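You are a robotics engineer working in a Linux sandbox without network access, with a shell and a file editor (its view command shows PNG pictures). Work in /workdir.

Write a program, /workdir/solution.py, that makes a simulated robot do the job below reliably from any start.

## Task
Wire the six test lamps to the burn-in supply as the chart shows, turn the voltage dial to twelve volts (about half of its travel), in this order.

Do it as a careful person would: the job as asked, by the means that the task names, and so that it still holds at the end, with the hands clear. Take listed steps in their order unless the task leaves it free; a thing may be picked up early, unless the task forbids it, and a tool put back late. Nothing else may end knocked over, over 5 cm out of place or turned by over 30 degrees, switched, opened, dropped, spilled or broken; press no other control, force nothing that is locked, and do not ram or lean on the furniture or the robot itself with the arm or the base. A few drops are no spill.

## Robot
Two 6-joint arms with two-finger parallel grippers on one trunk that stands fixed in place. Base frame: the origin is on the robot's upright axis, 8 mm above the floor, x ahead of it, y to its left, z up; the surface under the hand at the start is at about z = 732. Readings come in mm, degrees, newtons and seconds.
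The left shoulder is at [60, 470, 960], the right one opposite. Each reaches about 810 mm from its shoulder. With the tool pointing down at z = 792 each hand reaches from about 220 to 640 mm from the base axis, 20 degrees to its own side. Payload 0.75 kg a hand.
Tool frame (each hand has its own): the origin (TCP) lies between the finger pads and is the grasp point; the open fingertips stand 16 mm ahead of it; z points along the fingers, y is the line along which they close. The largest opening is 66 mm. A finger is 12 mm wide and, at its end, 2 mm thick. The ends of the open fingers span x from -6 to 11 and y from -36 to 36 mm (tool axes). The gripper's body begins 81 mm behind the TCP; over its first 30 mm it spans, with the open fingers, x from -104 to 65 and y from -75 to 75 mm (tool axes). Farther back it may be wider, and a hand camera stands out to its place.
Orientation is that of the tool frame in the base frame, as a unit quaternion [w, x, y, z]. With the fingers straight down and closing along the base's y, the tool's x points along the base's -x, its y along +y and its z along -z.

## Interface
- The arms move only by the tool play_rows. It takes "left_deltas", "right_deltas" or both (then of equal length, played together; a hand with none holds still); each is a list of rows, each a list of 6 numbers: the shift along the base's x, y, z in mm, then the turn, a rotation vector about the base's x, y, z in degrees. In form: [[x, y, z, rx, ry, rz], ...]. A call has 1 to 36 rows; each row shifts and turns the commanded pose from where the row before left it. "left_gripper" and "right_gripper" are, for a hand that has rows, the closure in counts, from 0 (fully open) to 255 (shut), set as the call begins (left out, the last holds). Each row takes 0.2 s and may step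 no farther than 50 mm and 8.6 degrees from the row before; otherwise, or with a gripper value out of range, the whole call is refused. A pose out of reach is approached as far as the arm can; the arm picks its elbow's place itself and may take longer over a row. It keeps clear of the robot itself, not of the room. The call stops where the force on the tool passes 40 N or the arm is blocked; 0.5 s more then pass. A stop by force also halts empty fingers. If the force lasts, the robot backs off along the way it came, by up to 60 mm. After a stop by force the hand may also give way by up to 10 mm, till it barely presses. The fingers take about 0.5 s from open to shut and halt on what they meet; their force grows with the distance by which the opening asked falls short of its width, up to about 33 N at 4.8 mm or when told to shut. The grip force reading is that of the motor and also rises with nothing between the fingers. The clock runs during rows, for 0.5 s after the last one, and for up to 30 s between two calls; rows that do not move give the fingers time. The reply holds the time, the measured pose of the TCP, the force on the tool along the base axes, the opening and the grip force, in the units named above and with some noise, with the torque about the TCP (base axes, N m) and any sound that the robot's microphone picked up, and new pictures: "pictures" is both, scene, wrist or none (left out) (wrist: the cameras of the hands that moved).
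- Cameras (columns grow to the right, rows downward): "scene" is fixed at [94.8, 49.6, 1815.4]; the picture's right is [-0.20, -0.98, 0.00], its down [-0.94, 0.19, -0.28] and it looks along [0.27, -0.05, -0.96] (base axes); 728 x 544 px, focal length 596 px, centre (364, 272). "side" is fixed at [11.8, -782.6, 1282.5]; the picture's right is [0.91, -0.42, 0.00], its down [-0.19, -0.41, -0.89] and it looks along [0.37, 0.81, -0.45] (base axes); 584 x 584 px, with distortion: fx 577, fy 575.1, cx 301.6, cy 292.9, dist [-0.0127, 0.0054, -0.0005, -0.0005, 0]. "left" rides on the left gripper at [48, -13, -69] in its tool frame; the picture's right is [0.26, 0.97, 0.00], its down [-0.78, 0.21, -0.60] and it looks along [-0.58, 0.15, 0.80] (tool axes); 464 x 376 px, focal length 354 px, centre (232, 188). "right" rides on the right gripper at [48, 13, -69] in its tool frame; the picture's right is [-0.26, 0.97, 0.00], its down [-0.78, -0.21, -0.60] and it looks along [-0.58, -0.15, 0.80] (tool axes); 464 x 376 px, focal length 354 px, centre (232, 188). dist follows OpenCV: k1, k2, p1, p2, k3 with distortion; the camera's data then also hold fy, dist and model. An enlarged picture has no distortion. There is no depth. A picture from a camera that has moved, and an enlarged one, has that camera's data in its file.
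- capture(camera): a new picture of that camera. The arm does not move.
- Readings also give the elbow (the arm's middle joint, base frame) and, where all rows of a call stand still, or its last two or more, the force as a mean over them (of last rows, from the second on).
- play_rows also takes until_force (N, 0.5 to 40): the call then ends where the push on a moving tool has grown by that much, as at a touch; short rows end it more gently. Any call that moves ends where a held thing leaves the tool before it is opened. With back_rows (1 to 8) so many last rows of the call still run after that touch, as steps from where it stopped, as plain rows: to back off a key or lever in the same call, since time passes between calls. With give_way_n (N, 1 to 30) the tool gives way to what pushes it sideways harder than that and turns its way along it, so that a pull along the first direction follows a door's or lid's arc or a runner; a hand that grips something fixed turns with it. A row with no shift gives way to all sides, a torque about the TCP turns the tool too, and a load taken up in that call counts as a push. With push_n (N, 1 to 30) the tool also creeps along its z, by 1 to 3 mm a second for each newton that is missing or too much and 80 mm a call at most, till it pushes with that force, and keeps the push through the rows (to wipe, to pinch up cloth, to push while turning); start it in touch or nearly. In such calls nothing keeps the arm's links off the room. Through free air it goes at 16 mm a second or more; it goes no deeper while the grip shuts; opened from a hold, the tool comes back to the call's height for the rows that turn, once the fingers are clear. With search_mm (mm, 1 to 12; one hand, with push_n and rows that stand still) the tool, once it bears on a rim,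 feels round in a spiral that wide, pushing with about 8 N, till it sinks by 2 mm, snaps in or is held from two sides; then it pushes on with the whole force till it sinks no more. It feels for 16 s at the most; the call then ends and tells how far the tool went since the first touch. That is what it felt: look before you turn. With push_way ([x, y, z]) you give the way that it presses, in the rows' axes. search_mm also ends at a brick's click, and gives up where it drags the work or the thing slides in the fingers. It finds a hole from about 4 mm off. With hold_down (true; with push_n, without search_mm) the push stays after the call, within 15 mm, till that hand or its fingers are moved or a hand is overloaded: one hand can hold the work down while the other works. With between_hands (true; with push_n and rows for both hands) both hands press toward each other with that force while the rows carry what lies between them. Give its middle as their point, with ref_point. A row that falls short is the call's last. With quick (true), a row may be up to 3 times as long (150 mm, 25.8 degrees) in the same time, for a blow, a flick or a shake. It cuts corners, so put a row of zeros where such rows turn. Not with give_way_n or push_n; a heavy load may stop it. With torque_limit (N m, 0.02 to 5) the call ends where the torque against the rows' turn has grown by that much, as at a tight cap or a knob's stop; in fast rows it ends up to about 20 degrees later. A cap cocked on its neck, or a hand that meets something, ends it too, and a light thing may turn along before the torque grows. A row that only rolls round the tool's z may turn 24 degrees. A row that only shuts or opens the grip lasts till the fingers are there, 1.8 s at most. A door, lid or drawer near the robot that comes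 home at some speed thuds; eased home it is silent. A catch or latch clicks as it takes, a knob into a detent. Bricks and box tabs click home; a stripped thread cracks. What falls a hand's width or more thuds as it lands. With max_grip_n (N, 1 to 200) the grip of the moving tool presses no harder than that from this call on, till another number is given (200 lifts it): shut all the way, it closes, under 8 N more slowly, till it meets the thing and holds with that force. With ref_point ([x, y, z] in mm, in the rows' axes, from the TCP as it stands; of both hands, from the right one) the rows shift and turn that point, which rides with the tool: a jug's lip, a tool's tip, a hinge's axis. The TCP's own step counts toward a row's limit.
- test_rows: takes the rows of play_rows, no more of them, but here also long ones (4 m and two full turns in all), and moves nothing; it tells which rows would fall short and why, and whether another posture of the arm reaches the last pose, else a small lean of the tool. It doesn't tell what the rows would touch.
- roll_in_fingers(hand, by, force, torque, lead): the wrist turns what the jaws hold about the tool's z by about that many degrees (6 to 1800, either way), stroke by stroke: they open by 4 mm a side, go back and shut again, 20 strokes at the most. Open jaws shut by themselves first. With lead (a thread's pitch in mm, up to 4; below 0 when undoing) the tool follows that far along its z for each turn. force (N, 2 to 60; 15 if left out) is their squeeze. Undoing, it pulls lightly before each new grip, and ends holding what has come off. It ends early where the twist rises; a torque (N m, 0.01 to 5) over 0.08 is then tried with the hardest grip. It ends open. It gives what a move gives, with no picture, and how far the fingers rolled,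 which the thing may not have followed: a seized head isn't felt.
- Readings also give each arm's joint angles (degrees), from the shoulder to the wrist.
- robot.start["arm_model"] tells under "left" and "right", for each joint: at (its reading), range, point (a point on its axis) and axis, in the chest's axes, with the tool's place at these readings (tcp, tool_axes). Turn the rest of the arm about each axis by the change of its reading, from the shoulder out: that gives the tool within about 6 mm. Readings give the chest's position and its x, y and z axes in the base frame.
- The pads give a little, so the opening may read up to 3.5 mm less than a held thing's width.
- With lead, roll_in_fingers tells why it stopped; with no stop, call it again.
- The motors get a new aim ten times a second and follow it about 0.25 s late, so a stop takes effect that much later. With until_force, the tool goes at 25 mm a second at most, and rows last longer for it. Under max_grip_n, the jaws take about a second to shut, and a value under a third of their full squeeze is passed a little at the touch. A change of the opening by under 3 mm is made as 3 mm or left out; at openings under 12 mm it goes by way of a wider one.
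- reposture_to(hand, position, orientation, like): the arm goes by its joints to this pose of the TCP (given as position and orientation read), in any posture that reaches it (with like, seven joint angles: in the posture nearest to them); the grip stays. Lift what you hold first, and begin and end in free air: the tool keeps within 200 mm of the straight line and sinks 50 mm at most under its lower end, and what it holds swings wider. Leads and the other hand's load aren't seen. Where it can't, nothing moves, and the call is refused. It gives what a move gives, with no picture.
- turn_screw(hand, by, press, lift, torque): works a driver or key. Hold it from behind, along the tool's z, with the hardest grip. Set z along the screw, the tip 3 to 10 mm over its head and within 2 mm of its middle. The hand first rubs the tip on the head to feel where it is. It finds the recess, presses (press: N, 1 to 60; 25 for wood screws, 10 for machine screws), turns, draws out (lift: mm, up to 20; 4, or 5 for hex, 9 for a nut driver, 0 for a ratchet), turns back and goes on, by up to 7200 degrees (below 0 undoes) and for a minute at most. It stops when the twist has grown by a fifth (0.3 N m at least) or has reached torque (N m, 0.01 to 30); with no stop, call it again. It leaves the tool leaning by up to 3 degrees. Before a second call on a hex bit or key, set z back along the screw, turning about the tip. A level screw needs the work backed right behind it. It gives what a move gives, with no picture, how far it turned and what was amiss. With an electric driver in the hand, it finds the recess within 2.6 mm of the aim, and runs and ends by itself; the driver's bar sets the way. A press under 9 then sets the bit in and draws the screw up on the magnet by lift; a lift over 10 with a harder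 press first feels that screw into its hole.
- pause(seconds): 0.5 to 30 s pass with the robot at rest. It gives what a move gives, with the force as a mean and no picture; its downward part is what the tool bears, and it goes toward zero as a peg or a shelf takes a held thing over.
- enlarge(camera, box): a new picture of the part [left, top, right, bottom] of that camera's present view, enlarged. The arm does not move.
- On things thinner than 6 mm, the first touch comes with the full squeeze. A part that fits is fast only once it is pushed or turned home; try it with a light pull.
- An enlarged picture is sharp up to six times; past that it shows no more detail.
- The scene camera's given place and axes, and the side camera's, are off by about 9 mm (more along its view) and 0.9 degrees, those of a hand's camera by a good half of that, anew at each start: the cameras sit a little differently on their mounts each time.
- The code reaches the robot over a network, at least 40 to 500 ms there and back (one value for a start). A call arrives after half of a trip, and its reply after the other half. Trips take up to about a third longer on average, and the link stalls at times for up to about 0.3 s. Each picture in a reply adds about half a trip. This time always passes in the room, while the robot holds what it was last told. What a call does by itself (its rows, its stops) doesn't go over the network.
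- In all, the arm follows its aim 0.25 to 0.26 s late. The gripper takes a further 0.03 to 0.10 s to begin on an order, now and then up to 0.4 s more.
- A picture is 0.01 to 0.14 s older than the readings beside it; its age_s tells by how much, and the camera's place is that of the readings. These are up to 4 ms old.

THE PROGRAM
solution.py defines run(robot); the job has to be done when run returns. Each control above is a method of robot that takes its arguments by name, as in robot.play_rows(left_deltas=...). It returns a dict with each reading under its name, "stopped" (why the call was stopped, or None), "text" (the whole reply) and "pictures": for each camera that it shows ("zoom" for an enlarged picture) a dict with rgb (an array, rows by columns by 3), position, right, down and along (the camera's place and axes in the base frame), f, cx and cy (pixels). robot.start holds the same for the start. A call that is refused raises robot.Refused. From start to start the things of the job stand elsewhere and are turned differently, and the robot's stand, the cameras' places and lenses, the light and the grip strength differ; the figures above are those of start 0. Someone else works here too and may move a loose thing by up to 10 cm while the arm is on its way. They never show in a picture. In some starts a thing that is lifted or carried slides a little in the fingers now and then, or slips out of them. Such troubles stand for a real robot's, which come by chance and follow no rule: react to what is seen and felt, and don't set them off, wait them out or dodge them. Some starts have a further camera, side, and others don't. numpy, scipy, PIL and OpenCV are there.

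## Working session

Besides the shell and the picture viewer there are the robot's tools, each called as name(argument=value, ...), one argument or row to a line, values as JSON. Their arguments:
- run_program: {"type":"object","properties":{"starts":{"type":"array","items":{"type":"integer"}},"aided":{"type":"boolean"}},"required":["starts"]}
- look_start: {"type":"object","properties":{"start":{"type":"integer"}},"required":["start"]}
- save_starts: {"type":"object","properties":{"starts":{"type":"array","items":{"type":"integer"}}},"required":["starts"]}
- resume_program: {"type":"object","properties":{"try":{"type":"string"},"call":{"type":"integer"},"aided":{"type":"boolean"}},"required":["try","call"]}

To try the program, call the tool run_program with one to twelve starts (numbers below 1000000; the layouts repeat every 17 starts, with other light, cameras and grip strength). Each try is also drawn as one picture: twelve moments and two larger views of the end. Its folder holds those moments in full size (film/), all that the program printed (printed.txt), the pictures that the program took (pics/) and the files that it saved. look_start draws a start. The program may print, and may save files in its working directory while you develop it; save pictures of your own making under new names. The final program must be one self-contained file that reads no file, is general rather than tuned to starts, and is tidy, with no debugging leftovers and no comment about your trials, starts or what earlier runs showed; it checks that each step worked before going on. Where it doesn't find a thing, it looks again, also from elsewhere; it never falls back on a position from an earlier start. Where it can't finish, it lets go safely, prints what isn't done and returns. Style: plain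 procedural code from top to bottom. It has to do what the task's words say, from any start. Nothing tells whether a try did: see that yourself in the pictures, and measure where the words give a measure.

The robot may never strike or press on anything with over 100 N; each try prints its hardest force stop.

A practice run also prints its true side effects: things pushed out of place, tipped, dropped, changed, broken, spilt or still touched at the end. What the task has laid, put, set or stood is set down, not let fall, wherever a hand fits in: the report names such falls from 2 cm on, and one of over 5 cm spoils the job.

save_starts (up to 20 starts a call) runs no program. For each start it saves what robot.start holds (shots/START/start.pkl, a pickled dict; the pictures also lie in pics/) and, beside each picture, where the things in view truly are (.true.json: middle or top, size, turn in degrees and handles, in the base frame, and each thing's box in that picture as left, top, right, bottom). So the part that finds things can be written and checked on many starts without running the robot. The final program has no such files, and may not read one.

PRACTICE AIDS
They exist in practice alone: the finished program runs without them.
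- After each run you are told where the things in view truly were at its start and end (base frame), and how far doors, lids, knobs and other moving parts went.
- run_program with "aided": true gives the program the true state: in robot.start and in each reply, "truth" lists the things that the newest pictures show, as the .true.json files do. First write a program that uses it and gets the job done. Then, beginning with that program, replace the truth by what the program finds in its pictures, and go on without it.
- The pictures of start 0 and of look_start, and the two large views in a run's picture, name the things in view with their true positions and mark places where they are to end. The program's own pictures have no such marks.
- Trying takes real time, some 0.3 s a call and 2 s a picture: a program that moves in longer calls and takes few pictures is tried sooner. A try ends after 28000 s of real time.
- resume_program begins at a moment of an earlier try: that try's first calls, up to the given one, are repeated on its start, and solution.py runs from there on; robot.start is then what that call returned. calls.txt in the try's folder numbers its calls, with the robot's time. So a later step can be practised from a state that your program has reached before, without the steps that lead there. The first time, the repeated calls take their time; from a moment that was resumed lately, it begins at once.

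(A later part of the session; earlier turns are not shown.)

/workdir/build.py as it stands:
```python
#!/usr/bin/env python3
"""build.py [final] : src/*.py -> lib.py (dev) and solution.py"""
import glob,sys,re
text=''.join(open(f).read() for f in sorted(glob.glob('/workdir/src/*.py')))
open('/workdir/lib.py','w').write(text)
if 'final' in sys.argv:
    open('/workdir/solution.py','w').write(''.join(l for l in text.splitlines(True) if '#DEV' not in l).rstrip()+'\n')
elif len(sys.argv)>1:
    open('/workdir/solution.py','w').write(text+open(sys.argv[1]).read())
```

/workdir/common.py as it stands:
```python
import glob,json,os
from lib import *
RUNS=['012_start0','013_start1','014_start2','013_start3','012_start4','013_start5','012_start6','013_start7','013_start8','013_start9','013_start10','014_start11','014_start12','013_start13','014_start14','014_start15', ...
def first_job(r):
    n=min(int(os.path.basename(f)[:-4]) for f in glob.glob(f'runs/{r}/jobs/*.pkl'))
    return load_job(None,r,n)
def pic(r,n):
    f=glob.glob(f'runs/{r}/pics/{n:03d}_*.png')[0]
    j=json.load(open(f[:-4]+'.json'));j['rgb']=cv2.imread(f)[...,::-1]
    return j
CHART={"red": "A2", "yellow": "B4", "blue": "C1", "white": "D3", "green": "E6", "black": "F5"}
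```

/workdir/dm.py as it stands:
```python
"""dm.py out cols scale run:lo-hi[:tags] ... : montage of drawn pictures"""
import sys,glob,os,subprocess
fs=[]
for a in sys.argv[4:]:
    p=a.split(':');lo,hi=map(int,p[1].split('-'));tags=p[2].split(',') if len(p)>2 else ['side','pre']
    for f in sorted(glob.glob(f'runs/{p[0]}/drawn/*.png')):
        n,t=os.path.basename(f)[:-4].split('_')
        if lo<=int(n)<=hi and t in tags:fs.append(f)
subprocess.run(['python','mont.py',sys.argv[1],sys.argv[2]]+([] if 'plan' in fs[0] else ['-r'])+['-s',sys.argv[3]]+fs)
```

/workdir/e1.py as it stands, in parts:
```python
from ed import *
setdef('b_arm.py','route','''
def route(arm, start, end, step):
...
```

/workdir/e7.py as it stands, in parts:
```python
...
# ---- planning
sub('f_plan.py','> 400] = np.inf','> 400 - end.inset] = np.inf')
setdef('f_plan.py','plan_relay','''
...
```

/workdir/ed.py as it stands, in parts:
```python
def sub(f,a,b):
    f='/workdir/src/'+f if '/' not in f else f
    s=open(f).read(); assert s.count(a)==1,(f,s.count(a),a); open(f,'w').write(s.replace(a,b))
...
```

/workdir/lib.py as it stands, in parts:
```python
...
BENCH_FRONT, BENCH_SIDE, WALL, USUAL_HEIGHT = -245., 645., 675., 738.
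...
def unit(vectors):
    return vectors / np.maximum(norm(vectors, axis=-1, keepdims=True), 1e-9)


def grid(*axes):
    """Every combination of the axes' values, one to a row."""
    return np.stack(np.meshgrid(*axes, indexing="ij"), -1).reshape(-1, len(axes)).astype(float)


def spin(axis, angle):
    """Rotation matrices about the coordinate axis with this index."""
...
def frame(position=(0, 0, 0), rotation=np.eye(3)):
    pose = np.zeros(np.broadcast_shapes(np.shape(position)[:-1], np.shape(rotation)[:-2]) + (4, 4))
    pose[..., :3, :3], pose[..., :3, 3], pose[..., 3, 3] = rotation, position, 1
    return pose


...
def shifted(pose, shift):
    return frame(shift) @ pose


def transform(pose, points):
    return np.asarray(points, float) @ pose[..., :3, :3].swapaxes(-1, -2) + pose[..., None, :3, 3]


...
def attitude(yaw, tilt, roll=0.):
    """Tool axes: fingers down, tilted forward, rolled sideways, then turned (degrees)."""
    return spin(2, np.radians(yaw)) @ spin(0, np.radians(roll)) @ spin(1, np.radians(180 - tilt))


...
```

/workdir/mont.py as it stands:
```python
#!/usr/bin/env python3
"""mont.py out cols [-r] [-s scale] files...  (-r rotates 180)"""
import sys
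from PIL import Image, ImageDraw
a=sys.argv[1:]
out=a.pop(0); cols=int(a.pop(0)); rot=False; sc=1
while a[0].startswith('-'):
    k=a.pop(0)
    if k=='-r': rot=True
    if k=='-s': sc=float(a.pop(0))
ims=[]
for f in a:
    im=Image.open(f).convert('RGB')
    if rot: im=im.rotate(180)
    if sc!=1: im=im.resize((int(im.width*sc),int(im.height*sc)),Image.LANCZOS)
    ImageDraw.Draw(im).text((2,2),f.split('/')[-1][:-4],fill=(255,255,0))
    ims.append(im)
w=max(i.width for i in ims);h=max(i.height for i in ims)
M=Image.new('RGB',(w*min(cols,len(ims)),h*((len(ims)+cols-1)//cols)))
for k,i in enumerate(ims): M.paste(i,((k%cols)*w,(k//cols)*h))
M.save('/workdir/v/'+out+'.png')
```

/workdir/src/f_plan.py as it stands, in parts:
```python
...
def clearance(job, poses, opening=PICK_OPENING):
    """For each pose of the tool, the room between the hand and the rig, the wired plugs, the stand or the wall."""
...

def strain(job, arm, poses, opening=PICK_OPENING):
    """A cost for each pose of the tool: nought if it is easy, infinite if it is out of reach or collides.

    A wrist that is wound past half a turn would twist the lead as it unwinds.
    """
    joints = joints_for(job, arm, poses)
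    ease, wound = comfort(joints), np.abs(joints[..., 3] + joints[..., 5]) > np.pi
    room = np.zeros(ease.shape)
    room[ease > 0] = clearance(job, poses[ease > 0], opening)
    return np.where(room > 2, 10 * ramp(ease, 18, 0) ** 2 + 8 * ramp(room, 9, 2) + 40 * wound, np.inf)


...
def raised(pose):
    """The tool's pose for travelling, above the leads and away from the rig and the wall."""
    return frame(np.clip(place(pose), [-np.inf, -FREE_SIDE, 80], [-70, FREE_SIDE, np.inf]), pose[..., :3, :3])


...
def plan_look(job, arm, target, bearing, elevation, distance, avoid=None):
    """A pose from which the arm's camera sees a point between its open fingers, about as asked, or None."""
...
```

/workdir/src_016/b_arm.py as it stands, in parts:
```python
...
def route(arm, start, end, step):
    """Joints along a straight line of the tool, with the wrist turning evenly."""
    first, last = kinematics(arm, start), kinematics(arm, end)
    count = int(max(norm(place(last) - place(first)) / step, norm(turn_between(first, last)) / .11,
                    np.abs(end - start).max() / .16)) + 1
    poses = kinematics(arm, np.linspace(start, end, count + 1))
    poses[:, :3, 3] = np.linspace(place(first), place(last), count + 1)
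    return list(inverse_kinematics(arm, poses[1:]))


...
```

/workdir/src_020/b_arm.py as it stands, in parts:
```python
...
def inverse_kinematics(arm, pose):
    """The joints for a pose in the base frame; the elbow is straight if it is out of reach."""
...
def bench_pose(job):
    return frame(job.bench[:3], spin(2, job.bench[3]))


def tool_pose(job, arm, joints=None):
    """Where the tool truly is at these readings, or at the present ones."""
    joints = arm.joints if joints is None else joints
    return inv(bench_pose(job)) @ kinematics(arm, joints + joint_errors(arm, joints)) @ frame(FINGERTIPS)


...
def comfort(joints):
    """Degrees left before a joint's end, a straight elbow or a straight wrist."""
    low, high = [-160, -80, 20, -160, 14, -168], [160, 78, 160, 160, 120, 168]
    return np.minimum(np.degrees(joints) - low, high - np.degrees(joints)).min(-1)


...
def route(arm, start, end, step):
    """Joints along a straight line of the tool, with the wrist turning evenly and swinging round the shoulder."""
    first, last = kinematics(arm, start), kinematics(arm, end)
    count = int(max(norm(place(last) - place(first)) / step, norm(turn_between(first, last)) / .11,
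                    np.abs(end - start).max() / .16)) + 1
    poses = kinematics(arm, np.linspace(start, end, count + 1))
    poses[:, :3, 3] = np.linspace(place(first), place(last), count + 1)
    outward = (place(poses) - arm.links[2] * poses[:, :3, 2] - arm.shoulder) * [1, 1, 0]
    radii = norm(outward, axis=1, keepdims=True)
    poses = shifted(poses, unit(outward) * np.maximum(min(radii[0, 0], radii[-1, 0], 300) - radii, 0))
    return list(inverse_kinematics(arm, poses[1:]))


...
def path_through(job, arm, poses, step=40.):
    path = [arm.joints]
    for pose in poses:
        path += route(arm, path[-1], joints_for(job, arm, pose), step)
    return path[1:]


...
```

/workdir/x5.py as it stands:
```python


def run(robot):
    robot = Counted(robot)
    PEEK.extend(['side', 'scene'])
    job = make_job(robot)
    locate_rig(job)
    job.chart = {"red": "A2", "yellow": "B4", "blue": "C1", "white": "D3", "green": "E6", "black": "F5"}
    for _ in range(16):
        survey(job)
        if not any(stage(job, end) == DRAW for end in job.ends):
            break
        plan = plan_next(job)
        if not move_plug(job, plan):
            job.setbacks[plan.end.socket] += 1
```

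View /workdir/v/a.png

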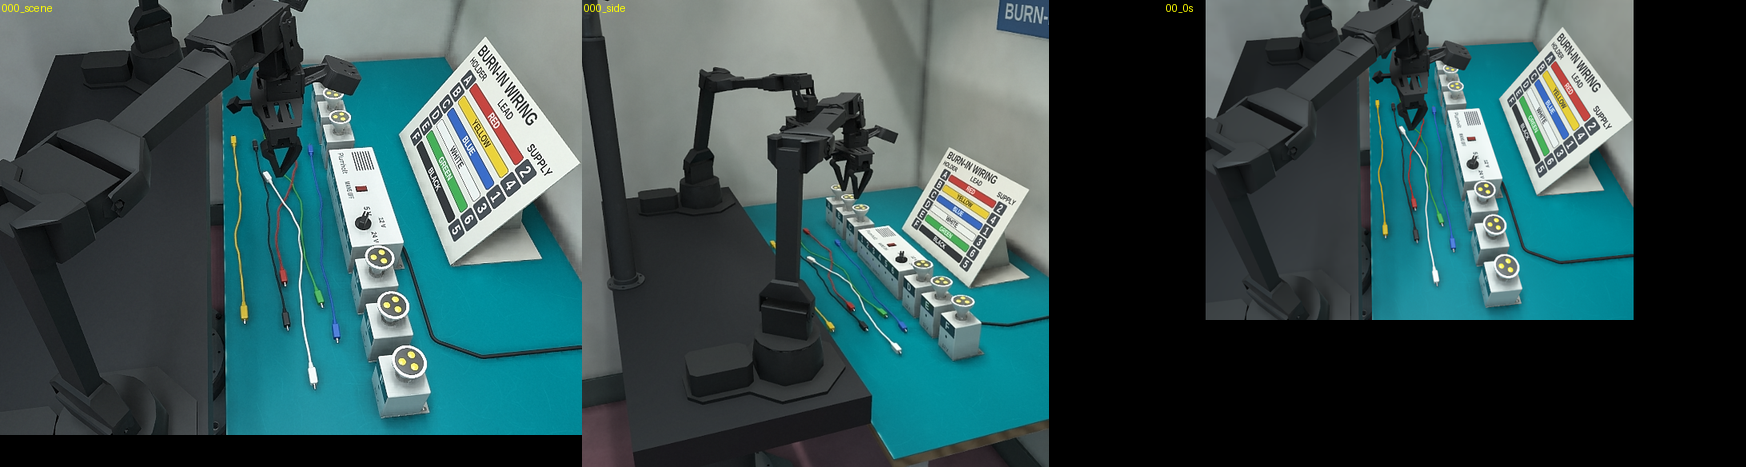

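```bash
cd /workdir && cat > e.py <<'E'
from ed import *
B='b_arm.py';F='f_plan.py'
sub(B,'''    poses = shifted(poses, unit(outward) * np.maximum(min(radii[0, 0], radii[-1, 0], 300) - radii, 0))
''','''    least = np.linspace(*np.minimum(radii[[0, -1]], 300) ** 4, count + 1) ** .25
    poses = shifted(poses, unit(outward) * np.maximum(least - radii, 0))
''')
sub(B,'''    """Joints along a straight line of the tool, with the wrist turning evenly and swinging round the shoulder."""
''','''    """Joints along a straight line of the tool, with the wrist turning evenly.

    The wrist swings wide round the shoulder, as the elbow of a folded arm would stick out behind.
    """
''')
sub(F,'''def strain(job''','''def elbow_room(job, arm, joints):
    """The room between the back of the elbow and the wall on the left."""
    elbows = arm.shoulder + spin(2, joints[:, 0]) @ spin(1, joints[:, 1]) @ [-95, 0, arm.links[0]]
    return WALL - transform(inv(bench_pose(job)), elbows)[:, 1] - 10


def strain(job''')
sub(F,'''clearance(job, poses[ease > 0], opening)''','''np.minimum(clearance(job, poses[ease > 0], opening), elbow_room(job, arm, joints[ease > 0]))''')
E
python e.py; python build.py x5.py; cat > t31.py <<'E'
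from common import *
for r in ['022_start53','022_start51','022_start66']:
    job=first_job(r);arm=job.arms[0]
    rest=inverse_kinematics(arm, frame((30, arm.side * 170, 1060), attitude(-90 * arm.side, 0)));o=[]
    for x,y,b in grid([-220,-165,-110,-50],[100,200,300,400,500,570],[-40,0,40]):
        p=plan_look(job,arm,np.array([x,y,6.5]),b,50,165)
        if p is None:o.append((999,999,0,x,y,b));continue
        arm.joints=rest;path=np.array(path_through(job,arm,[raised(shifted(p,50*Z)),p]))
        o.append((elbow_room(job,arm,path).min(),clearance(job,tool_pose(job,arm,path),66).min(),comfort(path).min(),x,y,b))
    o=np.array(o);print(r,(o[:,0]==999).sum(),elbow_room(job,arm,rest[None]));print(o[np.argsort(o[:,0])[:3]],o[np.argsort(o[:,1])[:3]],o[o[:,0]==999][:,3:].tolist())
E
python t31.py
```

```text
022_start53 0 [76.7]
[[  13.1   39.7   24.4 -220.   400.    40. ]
 [  21.9   39.7   20.6 -220.   300.   -40. ]
 [  36.1   30.    13.9 -220.   500.    40. ]] [[  76.9    8.8   10.9 -165.   100.   -40. ]
 [  56.5    9.1   14.8 -220.   500.     0. ]
 [  57.2   10.4   17.2 -220.   570.     0. ]] []
022_start51 0 [76.4]
[[  17.1   14.3   14.6 -220.   400.     0. ]
 [  32.4   18.6   16.8 -220.   300.   -40. ]
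 [  37.6    9.6   19.2 -220.   400.    40. ]] [[  60.3    8.    20.2 -220.   570.   -40. ]
 [  67.3    8.    25.5 -165.   570.   -40. ]
 [  73.7    8.    27.4 -110.   570.   -40. ]] []
022_start66 0 [86.6]
[[  64.2   16.8   22.1 -220.   300.   -40. ]
 [  65.8   11.5   14.6 -220.   400.     0. ]
 [  71.1    9.    15.7 -220.   400.   -40. ]] [[  71.1    9.    15.7 -220.   400.   -40. ]
 [  75.6   10.7   18.2 -220.   570.   -40. ]
 [  80.9   10.7   19.6 -165.   570.   -40. ]] []
```

```bash
cd /workdir && python build.py empty.py && rm -rf src_024 && cp -r src src_024 && df -h . | tail -1
```

```text
/dev/vda        252G   20G   62G  24% /
```

run_program(
  starts=[68,69,70,71,72,73,76,78,81,82,83,84],
)

```text
start 68: the program ran to its end; ended at 1391 s after 675 calls; force stops 0; side effects: none; picture: runs/024_start68/film.png
truly, at the start (base frame, mm): red lead middle [380.0, 93.0, 733.0]; red plug middle [390.0, 344.0, 737.0], turned -97.0 degrees; red plug middle [370.0, -158.0, 737.0], turned -35.0 degrees; yellow lead middle [326.0, -150.0, 734.0]; yellow plug middle [281.0, 96.0, 737.0], turned -5.0 degrees; yellow plug middle [369.0, -397.0, 737.0], turned -101.0 degrees; blue lead middle [432.0, -40.0, 733.0]; blue plug middle [436.0, 212.0, 737.0], turned -75.0 degrees; blue plug middle [426.0, -292.0, 737.0], turned -77.0 degrees; white lead middle [310.0, -115.0, 736.0]; white plug middle [319.0, 133.0, 737.0], turned -84.0 degrees; white plug middle [281.0, -363.0, 737.0], turned 175.0 degrees; green lead middle [335.0, -19.0, 733.0]; green plug middle [284.0, 228.0, 737.0], turned -10.0 degrees; green plug middle [380.0, -266.0, 737.0], turned -48.0 degrees; black lead middle [337.0, -43.0, 734.0]
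truly, at the end (base frame, mm): red lead middle [362.0, 200.0, 749.0]; red plug middle [466.0, 362.0, 775.0], turned 91.0 degrees; red plug middle [460.0, 35.0, 775.0], turned 92.0 degrees; yellow lead middle [357.0, 108.0, 750.0]; yellow plug middle [464.0, 267.0, 775.0], turned -52.0 degrees; yellow plug middle [460.0, -49.0, 775.0], turned 90.0 degrees; blue lead middle [338.0, 144.0, 752.0]; blue plug middle [464.0, 172.0, 775.0], turned 172.0 degrees; blue plug middle [461.0, 77.0, 775.0], turned 145.0 degrees; white lead middle [362.0, -160.0, 751.0]; white plug middle [460.0, -7.0, 775.0], turned 87.0 degrees; white plug middle [457.0, -228.0, 776.0], turned -16.0 degrees; green lead middle [335.0, -204.0, 751.0]; green plug middle [459.0, -133.0, 775.0], turned -2.0 degrees; green plug middle [455.0, -323.0, 775.0], turned 97.0 degrees; black lead middle [355.0, -253.0, 749.0]
612354CBAEDF 0 click
The six lamps are wired as the chart shows, and the dial stands at twelve volts.

start 69: the program ran to its end; ended at 1335 s after 695 calls; force stops 0; side effects: none; picture: runs/024_start69/film.png
truly, at the start (base frame, mm): red lead middle [411.0, 175.0, 742.0]; red plug middle [389.0, 425.0, 745.0], turned -91.0 degrees; red plug middle [435.0, -76.0, 745.0], turned -88.0 degrees; yellow lead middle [259.0, 11.0, 741.0]; yellow plug middle [258.0, 263.0, 745.0], turned -63.0 degrees; yellow plug middle [260.0, -241.0, 745.0], turned -56.0 degrees; blue lead middle [426.0, 22.0, 742.0]; blue plug middle [424.0, 272.0, 745.0], turned -75.0 degrees; blue plug middle [418.0, -229.0, 745.0], turned -81.0 degrees; white lead middle [302.0, -93.0, 741.0]; white plug middle [292.0, 158.0, 745.0], turned -82.0 degrees; white plug middle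 [311.0, -345.0, 745.0], turned -49.0 degrees; green lead middle [403.0, 111.0, 743.0]; green plug middle [447.0, 342.0, 745.0], turned -44.0 degrees; green plug middle [390.0, -113.0, 745.0], turned -88.0 degrees; black lead middle [347.0, -34.0, 741.0]
truly, at the end (base frame, mm): red lead middle [357.0, 274.0, 757.0]; red plug middle [465.0, 433.0, 783.0], turned -143.0 degrees; red plug middle [452.0, 107.0, 783.0], turned -61.0 degrees; yellow lead middle [350.0, 181.0, 758.0]; yellow plug middle [461.0, 338.0, 783.0], turned -53.0 degrees; yellow plug middle [450.0, 23.0, 783.0], turned -173.0 degrees; blue lead middle [330.0, 205.0, 759.0]; blue plug middle [459.0, 243.0, 783.0], turned 119.0 degrees; blue plug middle [455.0, 149.0, 783.0], turned 130.0 degrees; white lead middle [326.0, -45.0, 759.0]; white plug middle [452.0, 64.0, 783.0], turned -87.0 degrees; white plug middle [444.0, -156.0, 783.0], turned -55.0 degrees; green lead middle [320.0, -159.0, 758.0]; green plug middle [448.0, -61.0, 783.0], turned 35.0 degrees; green plug middle [441.0, -251.0, 783.0], turned -91.0 degrees; black lead middle [342.0, -181.0, 758.0]
654123DECBFA 0 click
The six lamps are wired as the chart shows, and the dial stands at twelve volts.

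start 70: the program ran to its end; ended at 1623 s after 683 calls; force stops 0; side effects: none; picture: runs/024_start70/film.png
truly, at the start (base frame, mm): red lead middle [400.0, 128.0, 739.0]; red plug middle [416.0, 373.0, 742.0], turned 167.0 degrees; red plug middle [367.0, -118.0, 742.0], turned 71.0 degrees; yellow lead middle [287.0, 62.0, 738.0]; yellow plug middle [288.0, 314.0, 742.0], turned -63.0 degrees; yellow plug middle [286.0, -190.0, 742.0], turned -57.0 degrees; blue lead middle [463.0, 4.0, 738.0]; blue plug middle [477.0, 255.0, 742.0], turned -78.0 degrees; blue plug middle [448.0, -248.0, 742.0], turned -78.0 degrees; white lead middle [397.0, -74.0, 739.0]; white plug middle [361.0, 170.0, 742.0], turned -73.0 degrees; white plug middle [393.0, -325.0, 742.0], turned 84.0 degrees; green lead middle [410.0, 75.0, 738.0]; green plug middle [372.0, 320.0, 742.0], turned -43.0 degrees; green plug middle [429.0, -174.0, 742.0], turned -85.0 degrees; black lead middle [352.0, 39.0, 738.0]
truly, at the end (base frame, mm): red lead middle [387.0, 246.0, 754.0]; red plug middle [492.0, 408.0, 780.0], turned -132.0 degrees; red plug middle [484.0, 81.0, 780.0], turned 93.0 degrees; yellow lead middle [381.0, 154.0, 758.0]; yellow plug middle [489.0, 313.0, 781.0], turned -156.0 degrees; yellow plug middle [484.0, -3.0, 780.0], turned 89.0 degrees; blue lead middle [388.0, 220.0, 759.0]; blue plug middle [488.0, 218.0, 780.0], turned 89.0 degrees; blue plug middle [486.0, 123.0, 780.0], turned 136.0 degrees; white lead middle [360.0, -70.0, 756.0]; white plug middle [485.0, 39.0, 780.0], turned 88.0 degrees; white plug middle [480.0, -182.0, 780.0], turned -163.0 degrees; green lead middle [355.0, -186.0, 755.0]; green plug middle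 [482.0, -87.0, 780.0], turned -57.0 degrees; green plug middle [478.0, -277.0, 780.0], turned -128.0 degrees; black lead middle [378.0, -208.0, 755.0]
651243DEFCBA 0 click
The six lamps are wired as the chart shows, and the dial stands at twelve volts.

start 71: the program ran to its end; ended at 1358 s after 635 calls; force stops 0; side effects: none; picture: runs/024_start71/film.png
truly, at the start (base frame, mm): red lead middle [403.0, 102.0, 745.0]; red plug middle [465.0, 337.0, 748.0], turned -178.0 degrees; red plug middle [358.0, -131.0, 750.0], turned 11.0 degrees; yellow lead middle [256.0, -38.0, 744.0]; yellow plug middle [281.0, 213.0, 748.0], turned -69.0 degrees; yellow plug middle [230.0, -288.0, 748.0], turned -62.0 degrees; blue lead middle [437.0, -6.0, 744.0]; blue plug middle [466.0, 244.0, 748.0], turned -114.0 degrees; blue plug middle [408.0, -256.0, 748.0], turned -84.0 degrees; white lead middle [346.0, -184.0, 745.0]; white plug middle [317.0, 66.0, 748.0], turned -86.0 degrees; white plug middle [373.0, -434.0, 748.0], turned -20.0 degrees; green lead middle [385.0, 3.0, 745.0]; green plug middle [407.0, 253.0, 748.0], turned -28.0 degrees; green plug middle [360.0, -247.0, 748.0], turned -90.0 degrees; black lead middle [329.0, -16.0, 744.0]
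truly, at the end (base frame, mm): red lead middle [376.0, 224.0, 761.0]; red plug middle [496.0, 377.0, 787.0], turned 70.0 degrees; red plug middle [458.0, 52.0, 787.0], turned -68.0 degrees; yellow lead middle [410.0, 144.0, 774.0]; yellow plug middle [486.0, 282.0, 787.0], turned 45.0 degrees; yellow plug middle [450.0, -31.0, 786.0], turned 89.0 degrees; blue lead middle [341.0, 143.0, 761.0]; blue plug middle [475.0, 188.0, 787.0], turned -20.0 degrees; blue plug middle [464.0, 94.0, 786.0], turned 159.0 degrees; white lead middle [319.0, -88.0, 762.0]; white plug middle [454.0, 10.0, 787.0], turned 84.0 degrees; white plug middle [428.0, -209.0, 787.0], turned -55.0 degrees; green lead middle [304.0, -202.0, 762.0]; green plug middle [440.0, -115.0, 786.0], turned 46.0 degrees; green plug middle [417.0, -303.0, 787.0], turned 82.0 degrees; black lead middle [325.0, -226.0, 761.0]
654123CDBEAF 0 click
The six lamps are wired as the chart shows, and the dial stands at twelve volts.

start 72: the program ran to its end; ended at 1125 s after 621 calls; force stops 0; side effects: none; picture: runs/024_start72/film.png
truly, at the start (base frame, mm): red lead middle [306.0, 64.0, 736.0]; red plug middle [275.0, 313.0, 740.0], turned -79.0 degrees; red plug middle [336.0, -185.0, 740.0], turned -58.0 degrees; yellow lead middle [256.0, -132.0, 736.0]; yellow plug middle [234.0, 119.0, 740.0], turned -58.0 degrees; yellow plug middle [278.0, -383.0, 740.0], turned -52.0 degrees; blue lead middle [390.0, -29.0, 736.0]; blue plug middle [412.0, 222.0, 740.0], turned -91.0 degrees; blue plug middle [368.0, -280.0, 740.0], turned -95.0 degrees; white lead middle [351.0, -101.0, 737.0]; white plug middle [273.0, 131.0, 740.0], turned -80.0 degrees; white plug middle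 [401.0, -344.0, 740.0], turned 9.0 degrees; green lead middle [368.0, 119.0, 736.0]; green plug middle [350.0, 370.0, 740.0], turned -77.0 degrees; green plug middle [387.0, -132.0, 740.0], turned -85.0 degrees; black lead middle [276.0, -2.0, 736.0]
truly, at the end (base frame, mm): red lead middle [332.0, 246.0, 753.0]; red plug middle [432.0, 411.0, 779.0], turned 95.0 degrees; red plug middle [436.0, 85.0, 778.0], turned 172.0 degrees; yellow lead middle [331.0, 154.0, 754.0]; yellow plug middle [433.0, 316.0, 779.0], turned 95.0 degrees; yellow plug middle [438.0, 1.0, 779.0], turned 90.0 degrees; blue lead middle [306.0, 166.0, 754.0]; blue plug middle [434.0, 221.0, 779.0], turned -136.0 degrees; blue plug middle [436.0, 126.0, 778.0], turned -173.0 degrees; white lead middle [342.0, -115.0, 754.0]; white plug middle [437.0, 42.0, 778.0], turned 90.0 degrees; white plug middle [441.0, -179.0, 779.0], turned 8.0 degrees; green lead middle [318.0, -161.0, 754.0]; green plug middle [440.0, -84.0, 778.0], turned -2.0 degrees; green plug middle [444.0, -273.0, 778.0], turned -163.0 degrees; black lead middle [340.0, -207.0, 754.0]
612354CBAEDF 0 click
The six lamps are wired as the chart shows, and the dial stands at twelve volts.

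start 73: the program ran to its end; ended at 1315 s after 658 calls; force stops 0; side effects: none; picture: runs/024_start73/film.png
truly, at the start (base frame, mm): red lead middle [372.0, 83.0, 751.0]; red plug middle [380.0, 335.0, 754.0], turned -47.0 degrees; red plug middle [359.0, -168.0, 754.0], turned -102.0 degrees; yellow lead middle [266.0, -37.0, 750.0]; yellow plug middle [303.0, 212.0, 754.0], turned -72.0 degrees; yellow plug middle [229.0, -286.0, 754.0], turned -65.0 degrees; blue lead middle [443.0, -31.0, 750.0]; blue plug middle [470.0, 216.0, 754.0], turned -68.0 degrees; blue plug middle [411.0, -275.0, 754.0], turned -128.0 degrees; white lead middle [311.0, -87.0, 750.0]; white plug middle [334.0, 164.0, 754.0], turned -89.0 degrees; white plug middle [288.0, -338.0, 754.0], turned -56.0 degrees; green lead middle [433.0, 20.0, 751.0]; green plug middle [456.0, 269.0, 754.0], turned -113.0 degrees; green plug middle [448.0, -228.0, 754.0], turned -57.0 degrees; black lead middle [357.0, -13.0, 751.0]
truly, at the end (base frame, mm): red lead middle [389.0, 219.0, 768.0]; red plug middle [504.0, 368.0, 793.0], turned 85.0 degrees; red plug middle [471.0, 43.0, 792.0], turned 83.0 degrees; yellow lead middle [373.0, 125.0, 768.0]; yellow plug middle [494.0, 273.0, 793.0], turned -154.0 degrees; yellow plug middle [462.0, -41.0, 792.0], turned 88.0 degrees; blue lead middle [352.0, 142.0, 768.0]; blue plug middle [486.0, 179.0, 793.0], turned -70.0 degrees; blue plug middle [474.0, 84.0, 793.0], turned 117.0 degrees; white lead middle [332.0, -99.0, 767.0]; white plug middle [465.0, 1.0, 792.0], turned 81.0 degrees; white plug middle [443.0, -219.0, 793.0], turned -91.0 degrees; green lead middle [318.0, -212.0, 767.0]; green plug middle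 [453.0, -125.0, 792.0], turned 21.0 degrees; green plug middle [432.0, -313.0, 793.0], turned -119.0 degrees; black lead middle [339.0, -237.0, 767.0]
165234CBDAEF 0 click
The six lamps are wired as the chart shows, and the dial stands at twelve volts.

start 76: the program ran to its end; ended at 1262 s after 674 calls; force stops 0; side effects: none; picture: runs/024_start76/film.png
truly, at the start (base frame, mm): red lead middle [401.0, 124.0, 753.0]; red plug middle [374.0, 372.0, 755.0], turned -123.0 degrees; red plug middle [425.0, -125.0, 768.0], turned 2.0 degrees; yellow lead middle [284.0, 24.0, 751.0]; yellow plug middle [279.0, 276.0, 755.0], turned -62.0 degrees; yellow plug middle [290.0, -228.0, 755.0], turned -55.0 degrees; blue lead middle [468.0, 51.0, 751.0]; blue plug middle [470.0, 303.0, 755.0], turned -74.0 degrees; blue plug middle [465.0, -201.0, 755.0], turned -76.0 degrees; white lead middle [321.0, 51.0, 751.0]; white plug middle [308.0, 302.0, 755.0], turned -81.0 degrees; white plug middle [333.0, -201.0, 755.0], turned -48.0 degrees; green lead middle [420.0, 136.0, 751.0]; green plug middle [423.0, 388.0, 755.0], turned -90.0 degrees; green plug middle [417.0, -116.0, 755.0], turned 10.0 degrees; black lead middle [401.0, -17.0, 753.0]
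truly, at the end (base frame, mm): red lead middle [381.0, 309.0, 768.0]; red plug middle [479.0, 472.0, 793.0], turned 92.0 degrees; red plug middle [484.0, 145.0, 793.0], turned 91.0 degrees; yellow lead middle [378.0, 215.0, 769.0]; yellow plug middle [481.0, 377.0, 793.0], turned 91.0 degrees; yellow plug middle [486.0, 61.0, 793.0], turned 93.0 degrees; blue lead middle [354.0, 228.0, 769.0]; blue plug middle [483.0, 282.0, 793.0], turned -46.0 degrees; blue plug middle [484.0, 187.0, 793.0], turned -168.0 degrees; white lead middle [366.0, -13.0, 768.0]; white plug middle [486.0, 103.0, 793.0], turned -55.0 degrees; white plug middle [490.0, -118.0, 793.0], turned -74.0 degrees; green lead middle [366.0, -127.0, 768.0]; green plug middle [489.0, -23.0, 793.0], turned 95.0 degrees; green plug middle [493.0, -213.0, 793.0], turned -172.0 degrees; black lead middle [390.0, -149.0, 767.0]
126534CBDEFA 0 click
The six lamps are wired as the chart shows, and the dial stands at twelve volts.

start 78: the program ran to its end; ended at 1375 s after 622 calls; force stops 0; side effects: none; picture: runs/024_start78/film.png
truly, at the start (base frame, mm): red lead middle [436.0, 204.0, 750.0]; red plug middle [480.0, 451.0, 754.0], turned -101.0 degrees; red plug middle [393.0, -43.0, 754.0], turned -77.0 degrees; yellow lead middle [317.0, -48.0, 751.0]; yellow plug middle [288.0, 202.0, 754.0], turned 6.0 degrees; yellow plug middle [350.0, -296.0, 754.0], turned -100.0 degrees; blue lead middle [447.0, 60.0, 750.0]; blue plug middle [472.0, 311.0, 754.0], turned -175.0 degrees; blue plug middle [423.0, -190.0, 754.0], turned -82.0 degrees; white lead middle [337.0, 163.0, 751.0]; white plug middle [352.0, 414.0, 754.0], turned 84.0 degrees; white plug middle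 [339.0, -88.0, 754.0], turned -81.0 degrees; green lead middle [448.0, 170.0, 751.0]; green plug middle [434.0, 414.0, 754.0], turned -19.0 degrees; green plug middle [411.0, -60.0, 754.0], turned -133.0 degrees; black lead middle [331.0, 45.0, 750.0]
truly, at the end (base frame, mm): red lead middle [392.0, 326.0, 766.0]; red plug middle [496.0, 490.0, 792.0], turned -21.0 degrees; red plug middle [490.0, 163.0, 792.0], turned -180.0 degrees; yellow lead middle [389.0, 241.0, 765.0]; yellow plug middle [495.0, 395.0, 792.0], turned 5.0 degrees; yellow plug middle [489.0, 79.0, 792.0], turned 138.0 degrees; blue lead middle [364.0, 249.0, 768.0]; blue plug middle [494.0, 300.0, 792.0], turned -14.0 degrees; blue plug middle [492.0, 205.0, 792.0], turned -137.0 degrees; white lead middle [366.0, 11.0, 768.0]; white plug middle [490.0, 121.0, 792.0], turned -7.0 degrees; white plug middle [486.0, -100.0, 792.0], turned 105.0 degrees; green lead middle [361.0, -103.0, 767.0]; green plug middle [488.0, -5.0, 792.0], turned 87.0 degrees; green plug middle [484.0, -195.0, 792.0], turned -160.0 degrees; black lead middle [383.0, -127.0, 767.0]
126543DECFBA 0 click
The six lamps are wired as the chart shows, and the dial stands at twelve volts.

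start 81: the program ran to its end; ended at 1508 s after 749 calls; force stops 5, the hardest at 40 N; side effects: none; picture: runs/024_start81/film.png
truly, at the start (base frame, mm): red lead middle [449.0, 173.0, 742.0]; red plug middle [426.0, 422.0, 746.0], turned -163.0 degrees; red plug middle [461.0, -78.0, 746.0], turned -104.0 degrees; yellow lead middle [354.0, 31.0, 742.0]; yellow plug middle [347.0, 283.0, 746.0], turned -62.0 degrees; yellow plug middle [360.0, -220.0, 746.0], turned -55.0 degrees; blue lead middle [534.0, 49.0, 742.0]; blue plug middle [518.0, 300.0, 746.0], turned 60.0 degrees; blue plug middle [551.0, -202.0, 746.0], turned 106.0 degrees; white lead middle [423.0, -120.0, 742.0]; white plug middle [403.0, 131.0, 746.0], turned -80.0 degrees; white plug middle [443.0, -371.0, 746.0], turned -46.0 degrees; green lead middle [494.0, -30.0, 742.0]; green plug middle [492.0, 221.0, 746.0], turned -88.0 degrees; green plug middle [496.0, -282.0, 746.0], turned -39.0 degrees; black lead middle [458.0, 48.0, 744.0]
truly, at the end (base frame, mm): red lead middle [432.0, 267.0, 762.0]; red plug middle [521.0, 442.0, 784.0], turned -86.0 degrees; red plug middle [543.0, 116.0, 785.0], turned 92.0 degrees; yellow lead middle [433.0, 180.0, 760.0]; yellow plug middle [527.0, 347.0, 784.0], turned -3.0 degrees; yellow plug middle [549.0, 33.0, 784.0], turned 95.0 degrees; blue lead middle [437.0, 259.0, 761.0]; blue plug middle [533.0, 252.0, 785.0], turned -158.0 degrees; blue plug middle [541.0, 158.0, 784.0], turned -98.0 degrees; white lead middle [431.0, -49.0, 760.0]; white plug middle [546.0, 74.0, 784.0], turned -81.0 degrees; white plug middle [560.0, -146.0, 785.0], turned -24.0 degrees; green lead middle [437.0, -162.0,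 758.0]; green plug middle [555.0, -52.0, 784.0], turned 88.0 degrees; green plug middle [568.0, -241.0, 784.0], turned -167.0 degrees; black lead middle [461.0, -182.0, 759.0]
651243DEFCBA 1 click
The six lamps are wired as the chart shows, and the dial stands at twelve volts.

start 82: the program ran to its end; ended at 1944 s after 1002 calls; force stops 0; side effects: none; picture: runs/024_start82/film.png
truly, at the start (base frame, mm): red lead middle [359.0, 158.0, 742.0]; red plug middle [341.0, 409.0, 746.0], turned -101.0 degrees; red plug middle [377.0, -94.0, 746.0], turned -44.0 degrees; yellow lead middle [318.0, -23.0, 744.0]; yellow plug middle [275.0, 223.0, 746.0], turned 19.0 degrees; yellow plug middle [346.0, -272.0, 746.0], turned -128.0 degrees; blue lead middle [416.0, 42.0, 742.0]; blue plug middle [428.0, 288.0, 746.0], turned -114.0 degrees; blue plug middle [402.0, -206.0, 746.0], turned -64.0 degrees; white lead middle [299.0, 9.0, 742.0]; white plug middle [304.0, 253.0, 746.0], turned -118.0 degrees; white plug middle [291.0, -239.0, 746.0], turned -49.0 degrees; green lead middle [416.0, 110.0, 743.0]; green plug middle [380.0, 359.0, 746.0], turned -170.0 degrees; green plug middle [462.0, -137.0, 746.0], turned 46.0 degrees; black lead middle [330.0, 92.0, 742.0]
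truly, at the end (base frame, mm): red lead middle [344.0, 340.0, 766.0]; red plug middle [433.0, 503.0, 785.0], turned 94.0 degrees; red plug middle [454.0, 177.0, 784.0], turned -169.0 degrees; yellow lead middle [342.0, 243.0, 766.0]; yellow plug middle [439.0, 408.0, 784.0], turned -85.0 degrees; yellow plug middle [459.0, 93.0, 785.0], turned -87.0 degrees; blue lead middle [324.0, 272.0, 758.0]; blue plug middle [446.0, 314.0, 785.0], turned -26.0 degrees; blue plug middle [452.0, 219.0, 784.0], turned -164.0 degrees; white lead middle [426.0, -53.0, 782.0]; white plug middle [457.0, 134.0, 784.0], turned -11.0 degrees; white plug middle [472.0, -86.0, 785.0], turned -122.0 degrees; green lead middle [434.0, -94.0, 754.0]; green plug middle [478.0, -180.0, 785.0], turned -87.0 degrees; green plug middle [466.0, 9.0, 785.0], turned 98.0 degrees; black lead middle [415.0, -99.0, 765.0]
123465CBDFEA 8 click
The six lamps are wired as the chart shows, and the dial stands at twelve volts.

start 83: the program ran to its end; ended at 1148 s after 619 calls; force stops 0; side effects: none; picture: runs/024_start83/film.png
truly, at the start (base frame, mm): red lead middle [343.0, 60.0, 738.0]; red plug middle [343.0, 312.0, 740.0], turned -81.0 degrees; red plug middle [338.0, -191.0, 740.0], turned -68.0 degrees; yellow lead middle [258.0, -86.0, 737.0]; yellow plug middle [276.0, 165.0, 740.0], turned -67.0 degrees; yellow plug middle [240.0, -337.0, 740.0], turned -61.0 degrees; blue lead middle [427.0, -18.0, 737.0]; blue plug middle [444.0, 234.0, 740.0], turned -76.0 degrees; blue plug middle [410.0, -269.0, 740.0], turned -77.0 degrees; white lead middle [294.0, -175.0, 737.0]; white plug middle [308.0, 77.0, 740.0], turned -89.0 degrees; white plug middle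 [280.0, -426.0, 740.0], turned -56.0 degrees; green lead middle [406.0, 70.0, 737.0]; green plug middle [437.0, 320.0, 740.0], turned -95.0 degrees; green plug middle [375.0, -180.0, 740.0], turned -53.0 degrees; black lead middle [332.0, -97.0, 737.0]
truly, at the end (base frame, mm): red lead middle [365.0, 188.0, 753.0]; red plug middle [480.0, 343.0, 779.0], turned 85.0 degrees; red plug middle [453.0, 18.0, 779.0], turned 86.0 degrees; yellow lead middle [355.0, 96.0, 754.0]; yellow plug middle [472.0, 249.0, 779.0], turned -119.0 degrees; yellow plug middle [448.0, -66.0, 779.0], turned 157.0 degrees; blue lead middle [332.0, 110.0, 754.0]; blue plug middle [465.0, 154.0, 779.0], turned -22.0 degrees; blue plug middle [458.0, 59.0, 779.0], turned 160.0 degrees; white lead middle [327.0, -154.0, 754.0]; white plug middle [451.0, -25.0, 779.0], turned 84.0 degrees; white plug middle [434.0, -245.0, 779.0], turned -133.0 degrees; green lead middle [317.0, -210.0, 754.0]; green plug middle [441.0, -150.0, 779.0], turned 17.0 degrees; green plug middle [426.0, -339.0, 779.0], turned 87.0 degrees; black lead middle [330.0, -264.0, 753.0]
612354CBAEFD 0 click
The six lamps are wired as the chart shows, and the dial stands at twelve volts.

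start 84: the program ran to its end; ended at 1862 s after 774 calls; force stops 2, the hardest at 40 N; side effects: none; picture: runs/024_start84/film.png
truly, at the start (base frame, mm): red lead middle [417.0, 72.0, 746.0]; red plug middle [404.0, 317.0, 749.0], turned -130.0 degrees; red plug middle [419.0, -174.0, 749.0], turned -95.0 degrees; yellow lead middle [371.0, -91.0, 745.0]; yellow plug middle [316.0, 153.0, 749.0], turned 73.0 degrees; yellow plug middle [411.0, -338.0, 749.0], turned -65.0 degrees; blue lead middle [473.0, 59.0, 745.0]; blue plug middle [464.0, 311.0, 749.0], turned -71.0 degrees; blue plug middle [482.0, -193.0, 749.0], turned -73.0 degrees; white lead middle [335.0, -9.0, 746.0]; white plug middle [330.0, 242.0, 749.0], turned 11.0 degrees; white plug middle [346.0, -259.0, 749.0], turned -105.0 degrees; green lead middle [441.0, 69.0, 745.0]; green plug middle [432.0, 320.0, 749.0], turned -68.0 degrees; green plug middle [449.0, -183.0, 749.0], turned -52.0 degrees; black lead middle [417.0, -24.0, 745.0]
truly, at the end (base frame, mm): red lead middle [396.0, 248.0, 760.0]; red plug middle [489.0, 419.0, 787.0], turned 99.0 degrees; red plug middle [500.0, 93.0, 787.0], turned 96.0 degrees; yellow lead middle [392.0, 161.0, 766.0]; yellow plug middle [493.0, 325.0, 788.0], turned -159.0 degrees; yellow plug middle [503.0, 9.0, 787.0], turned 92.0 degrees; blue lead middle [381.0, 216.0, 762.0]; blue plug middle [497.0, 230.0, 787.0], turned -65.0 degrees; blue plug middle [499.0, 135.0, 788.0], turned 60.0 degrees; white lead middle [383.0, -64.0, 763.0]; white plug middle [502.0, 51.0, 787.0], turned 90.0 degrees; white plug middle [508.0, -170.0, 787.0], turned -94.0 degrees; green lead middle [384.0, -181.0, 763.0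]; green plug middle [506.0, -75.0, 787.0], turned 93.0 degrees; green plug middle [512.0, -265.0, 788.0], turned -16.0 degrees; black lead middle [411.0, -207.0, 760.0]
654213CDEBAF 0 click
The six lamps are wired as the chart shows, and the dial stands at twelve volts.
```

```bash
cd /workdir; python t23.py 024; python sm.py 024 | grep -v '^==.*[^124]$' | cut -c1-170; grep -H "leant\|would meet" runs/024*/texts.txt | cut -c1-150 | head; python dm.py a 3 0.5 024_start82:130-1010:plan
```

```text
68 L0 red blu whi yel bla gre(yel1.0)
69 L1 whi yel red(gre1.0):E31@78 bla blu gre blu
70 L2 whi bla yel red blu gre(red1.0)
71 L3 yel whi gre bla red(yel1.0) blu blu
72 L4 yel bla(whi1.0) blu(gre1.0):E48@76 whi(gre1.0) red(gre1.0) gre(blu1.0)
73 L5 whi yel bla(red1.0):A156@76 yel blu(red1.0gre1.0):237@122 blu red(yel4.0) gre
76 L8 whi yel blu bla(red1.0):239@118 red(bla1.0):555@148 bla gre(blu1.0)
78 L10 yel whi bla red(gre1.0) blu gre
81 L13 whi yel blu red(bla1.0) bla gre(red1.0) whi(bla1.0)
82 L14 red gre blu yel bla whi gre gre yel(whi1.0bla2.0) red(yel1.0):453@240 red bla(gre4.0):E374@287 bla(gre1.0):E45@311
83 L15 red gre whi yel blu bla(red1.0)
84 L16 whi red bla blu bla yel(whi2.0) bla gre red
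024 free 63 >25 0 >80 0
024 burdened 25 >25 9 >80 2
[59] blaFr> (-133,-236,-88) t20 r0 s62(-5,2,0) re0r* b64,70(z7 p-3) at(-0,0,-0) w12.0
== 024_start71
== 024_start72
[147] bluCl> (-56,561,81) t20 r0 s71(9,0,0) re0l* b80,86(z7 p-1) at(0,0,-1) w11.9
[79] blaFr> (-200,-304,-82) t20 r0 s70(-0,-4,4) re0r* b67,77(z6 p-8) at(-0,-1,-1) w11.8
== 024_start81
[194] gre6r (-51,-66,86) t25 r-21 s87(0,-0,0) b87,92(z7 p2) at(1,0,0) w11.9 |c8 r16 e63 m92(0,3,p-1)~~~~~~ X X X X |c9 r16 e62 m94(-3,-1,p4) S12
[386] yel4l (-134,39,-77) t20 r0 s89(1,0,0) b88,96(z7 p1) at(-0,0,0) w11.9 |c10 r-24 e64 m99(1,-0,p-1) X S19
[426] whi3l (-147,-20,85) t10 r-14 s82(-0,-1,0) b81,96(z7 p2) at(0,0,-1) w11.9 |c15 r-16 e60 m63(-6,6,p-11) no room -9.50 3.53 gave up 11.90
== 024_start82
[478] bla5l (-68,-91,-124) t20 r21 s46(-10,0,0) re56l b54,44(z6 p-7) at(-1,-0,-0) w11.9 |c6 r-8 e67 m73(11,4,p-16) X |c15 r-16 e65 m79(-11,2,p16)~~~~~~ |c6 r-8 e67 m63(10
[558] gre6r* (-57,-117,150) t10 r-28 s91(-0,-0,0) b92,94(z6 p2) at(-0,0,1) w11.9
[577] gre6l (-96,-129,-115) t25 r7 s83(-1,0,5) re10l b90,93(z11 p-0) at(1,1,-0) w11.9 |c3 r-8 e67 m96(-1,1,p-2)~~ X X S40
[733] redAl (-112,487,59) t10 r7 s84(-1,-3,1) b67,91(z9 p0) at(-1,-0,0) w16.9 stray 16.90 FAILED pick
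[786] redAl (-115,487,58) t10 r14 s83(-1,-3,1) b65,90(z8 p0) at(1,0,-0) w16.6 stray 16.60 FAILED pick
[877] redAl*C (-141,437,80) t25 r0 at(1,-0,1) w2.2
[894] redAl (-103,382,32) t10 r7 s82(1,-2,1) b73,94(z8 p-3) at(1,-0,-0) w16.6 stray 16.60 FAILED pick
[913] redAl (-109,382,31) t15 r14 s83(1,-2,0) b88,93(z8 p0) at(1,-0,-0) w16.6 stray 16.60 FAILED pick
[931] redAl*CR (-155,351,60) t25 r0 at(1,-1,1) w2.2
== 024_start84
[192] blaFr> (-84,-549,-86) t20 r0 s72(-1,0,0) re0r* b69,56(z8 p7) at(-0,1,0) w12.1
[433] blu1l (-107,75,-71) t20 r0 s83(0,-1,0) b83,90(z5 p-1) at(-0,-0,-1) w12.0 |c0 r0 e75 m88(-0,-1,p0)~~~ X X S39
runs/024_start71/texts.txt:[586] ["right hand out of reach, approached as far as the arm can: row 20 (row 20: the arm would meet the robot's body; sho
```

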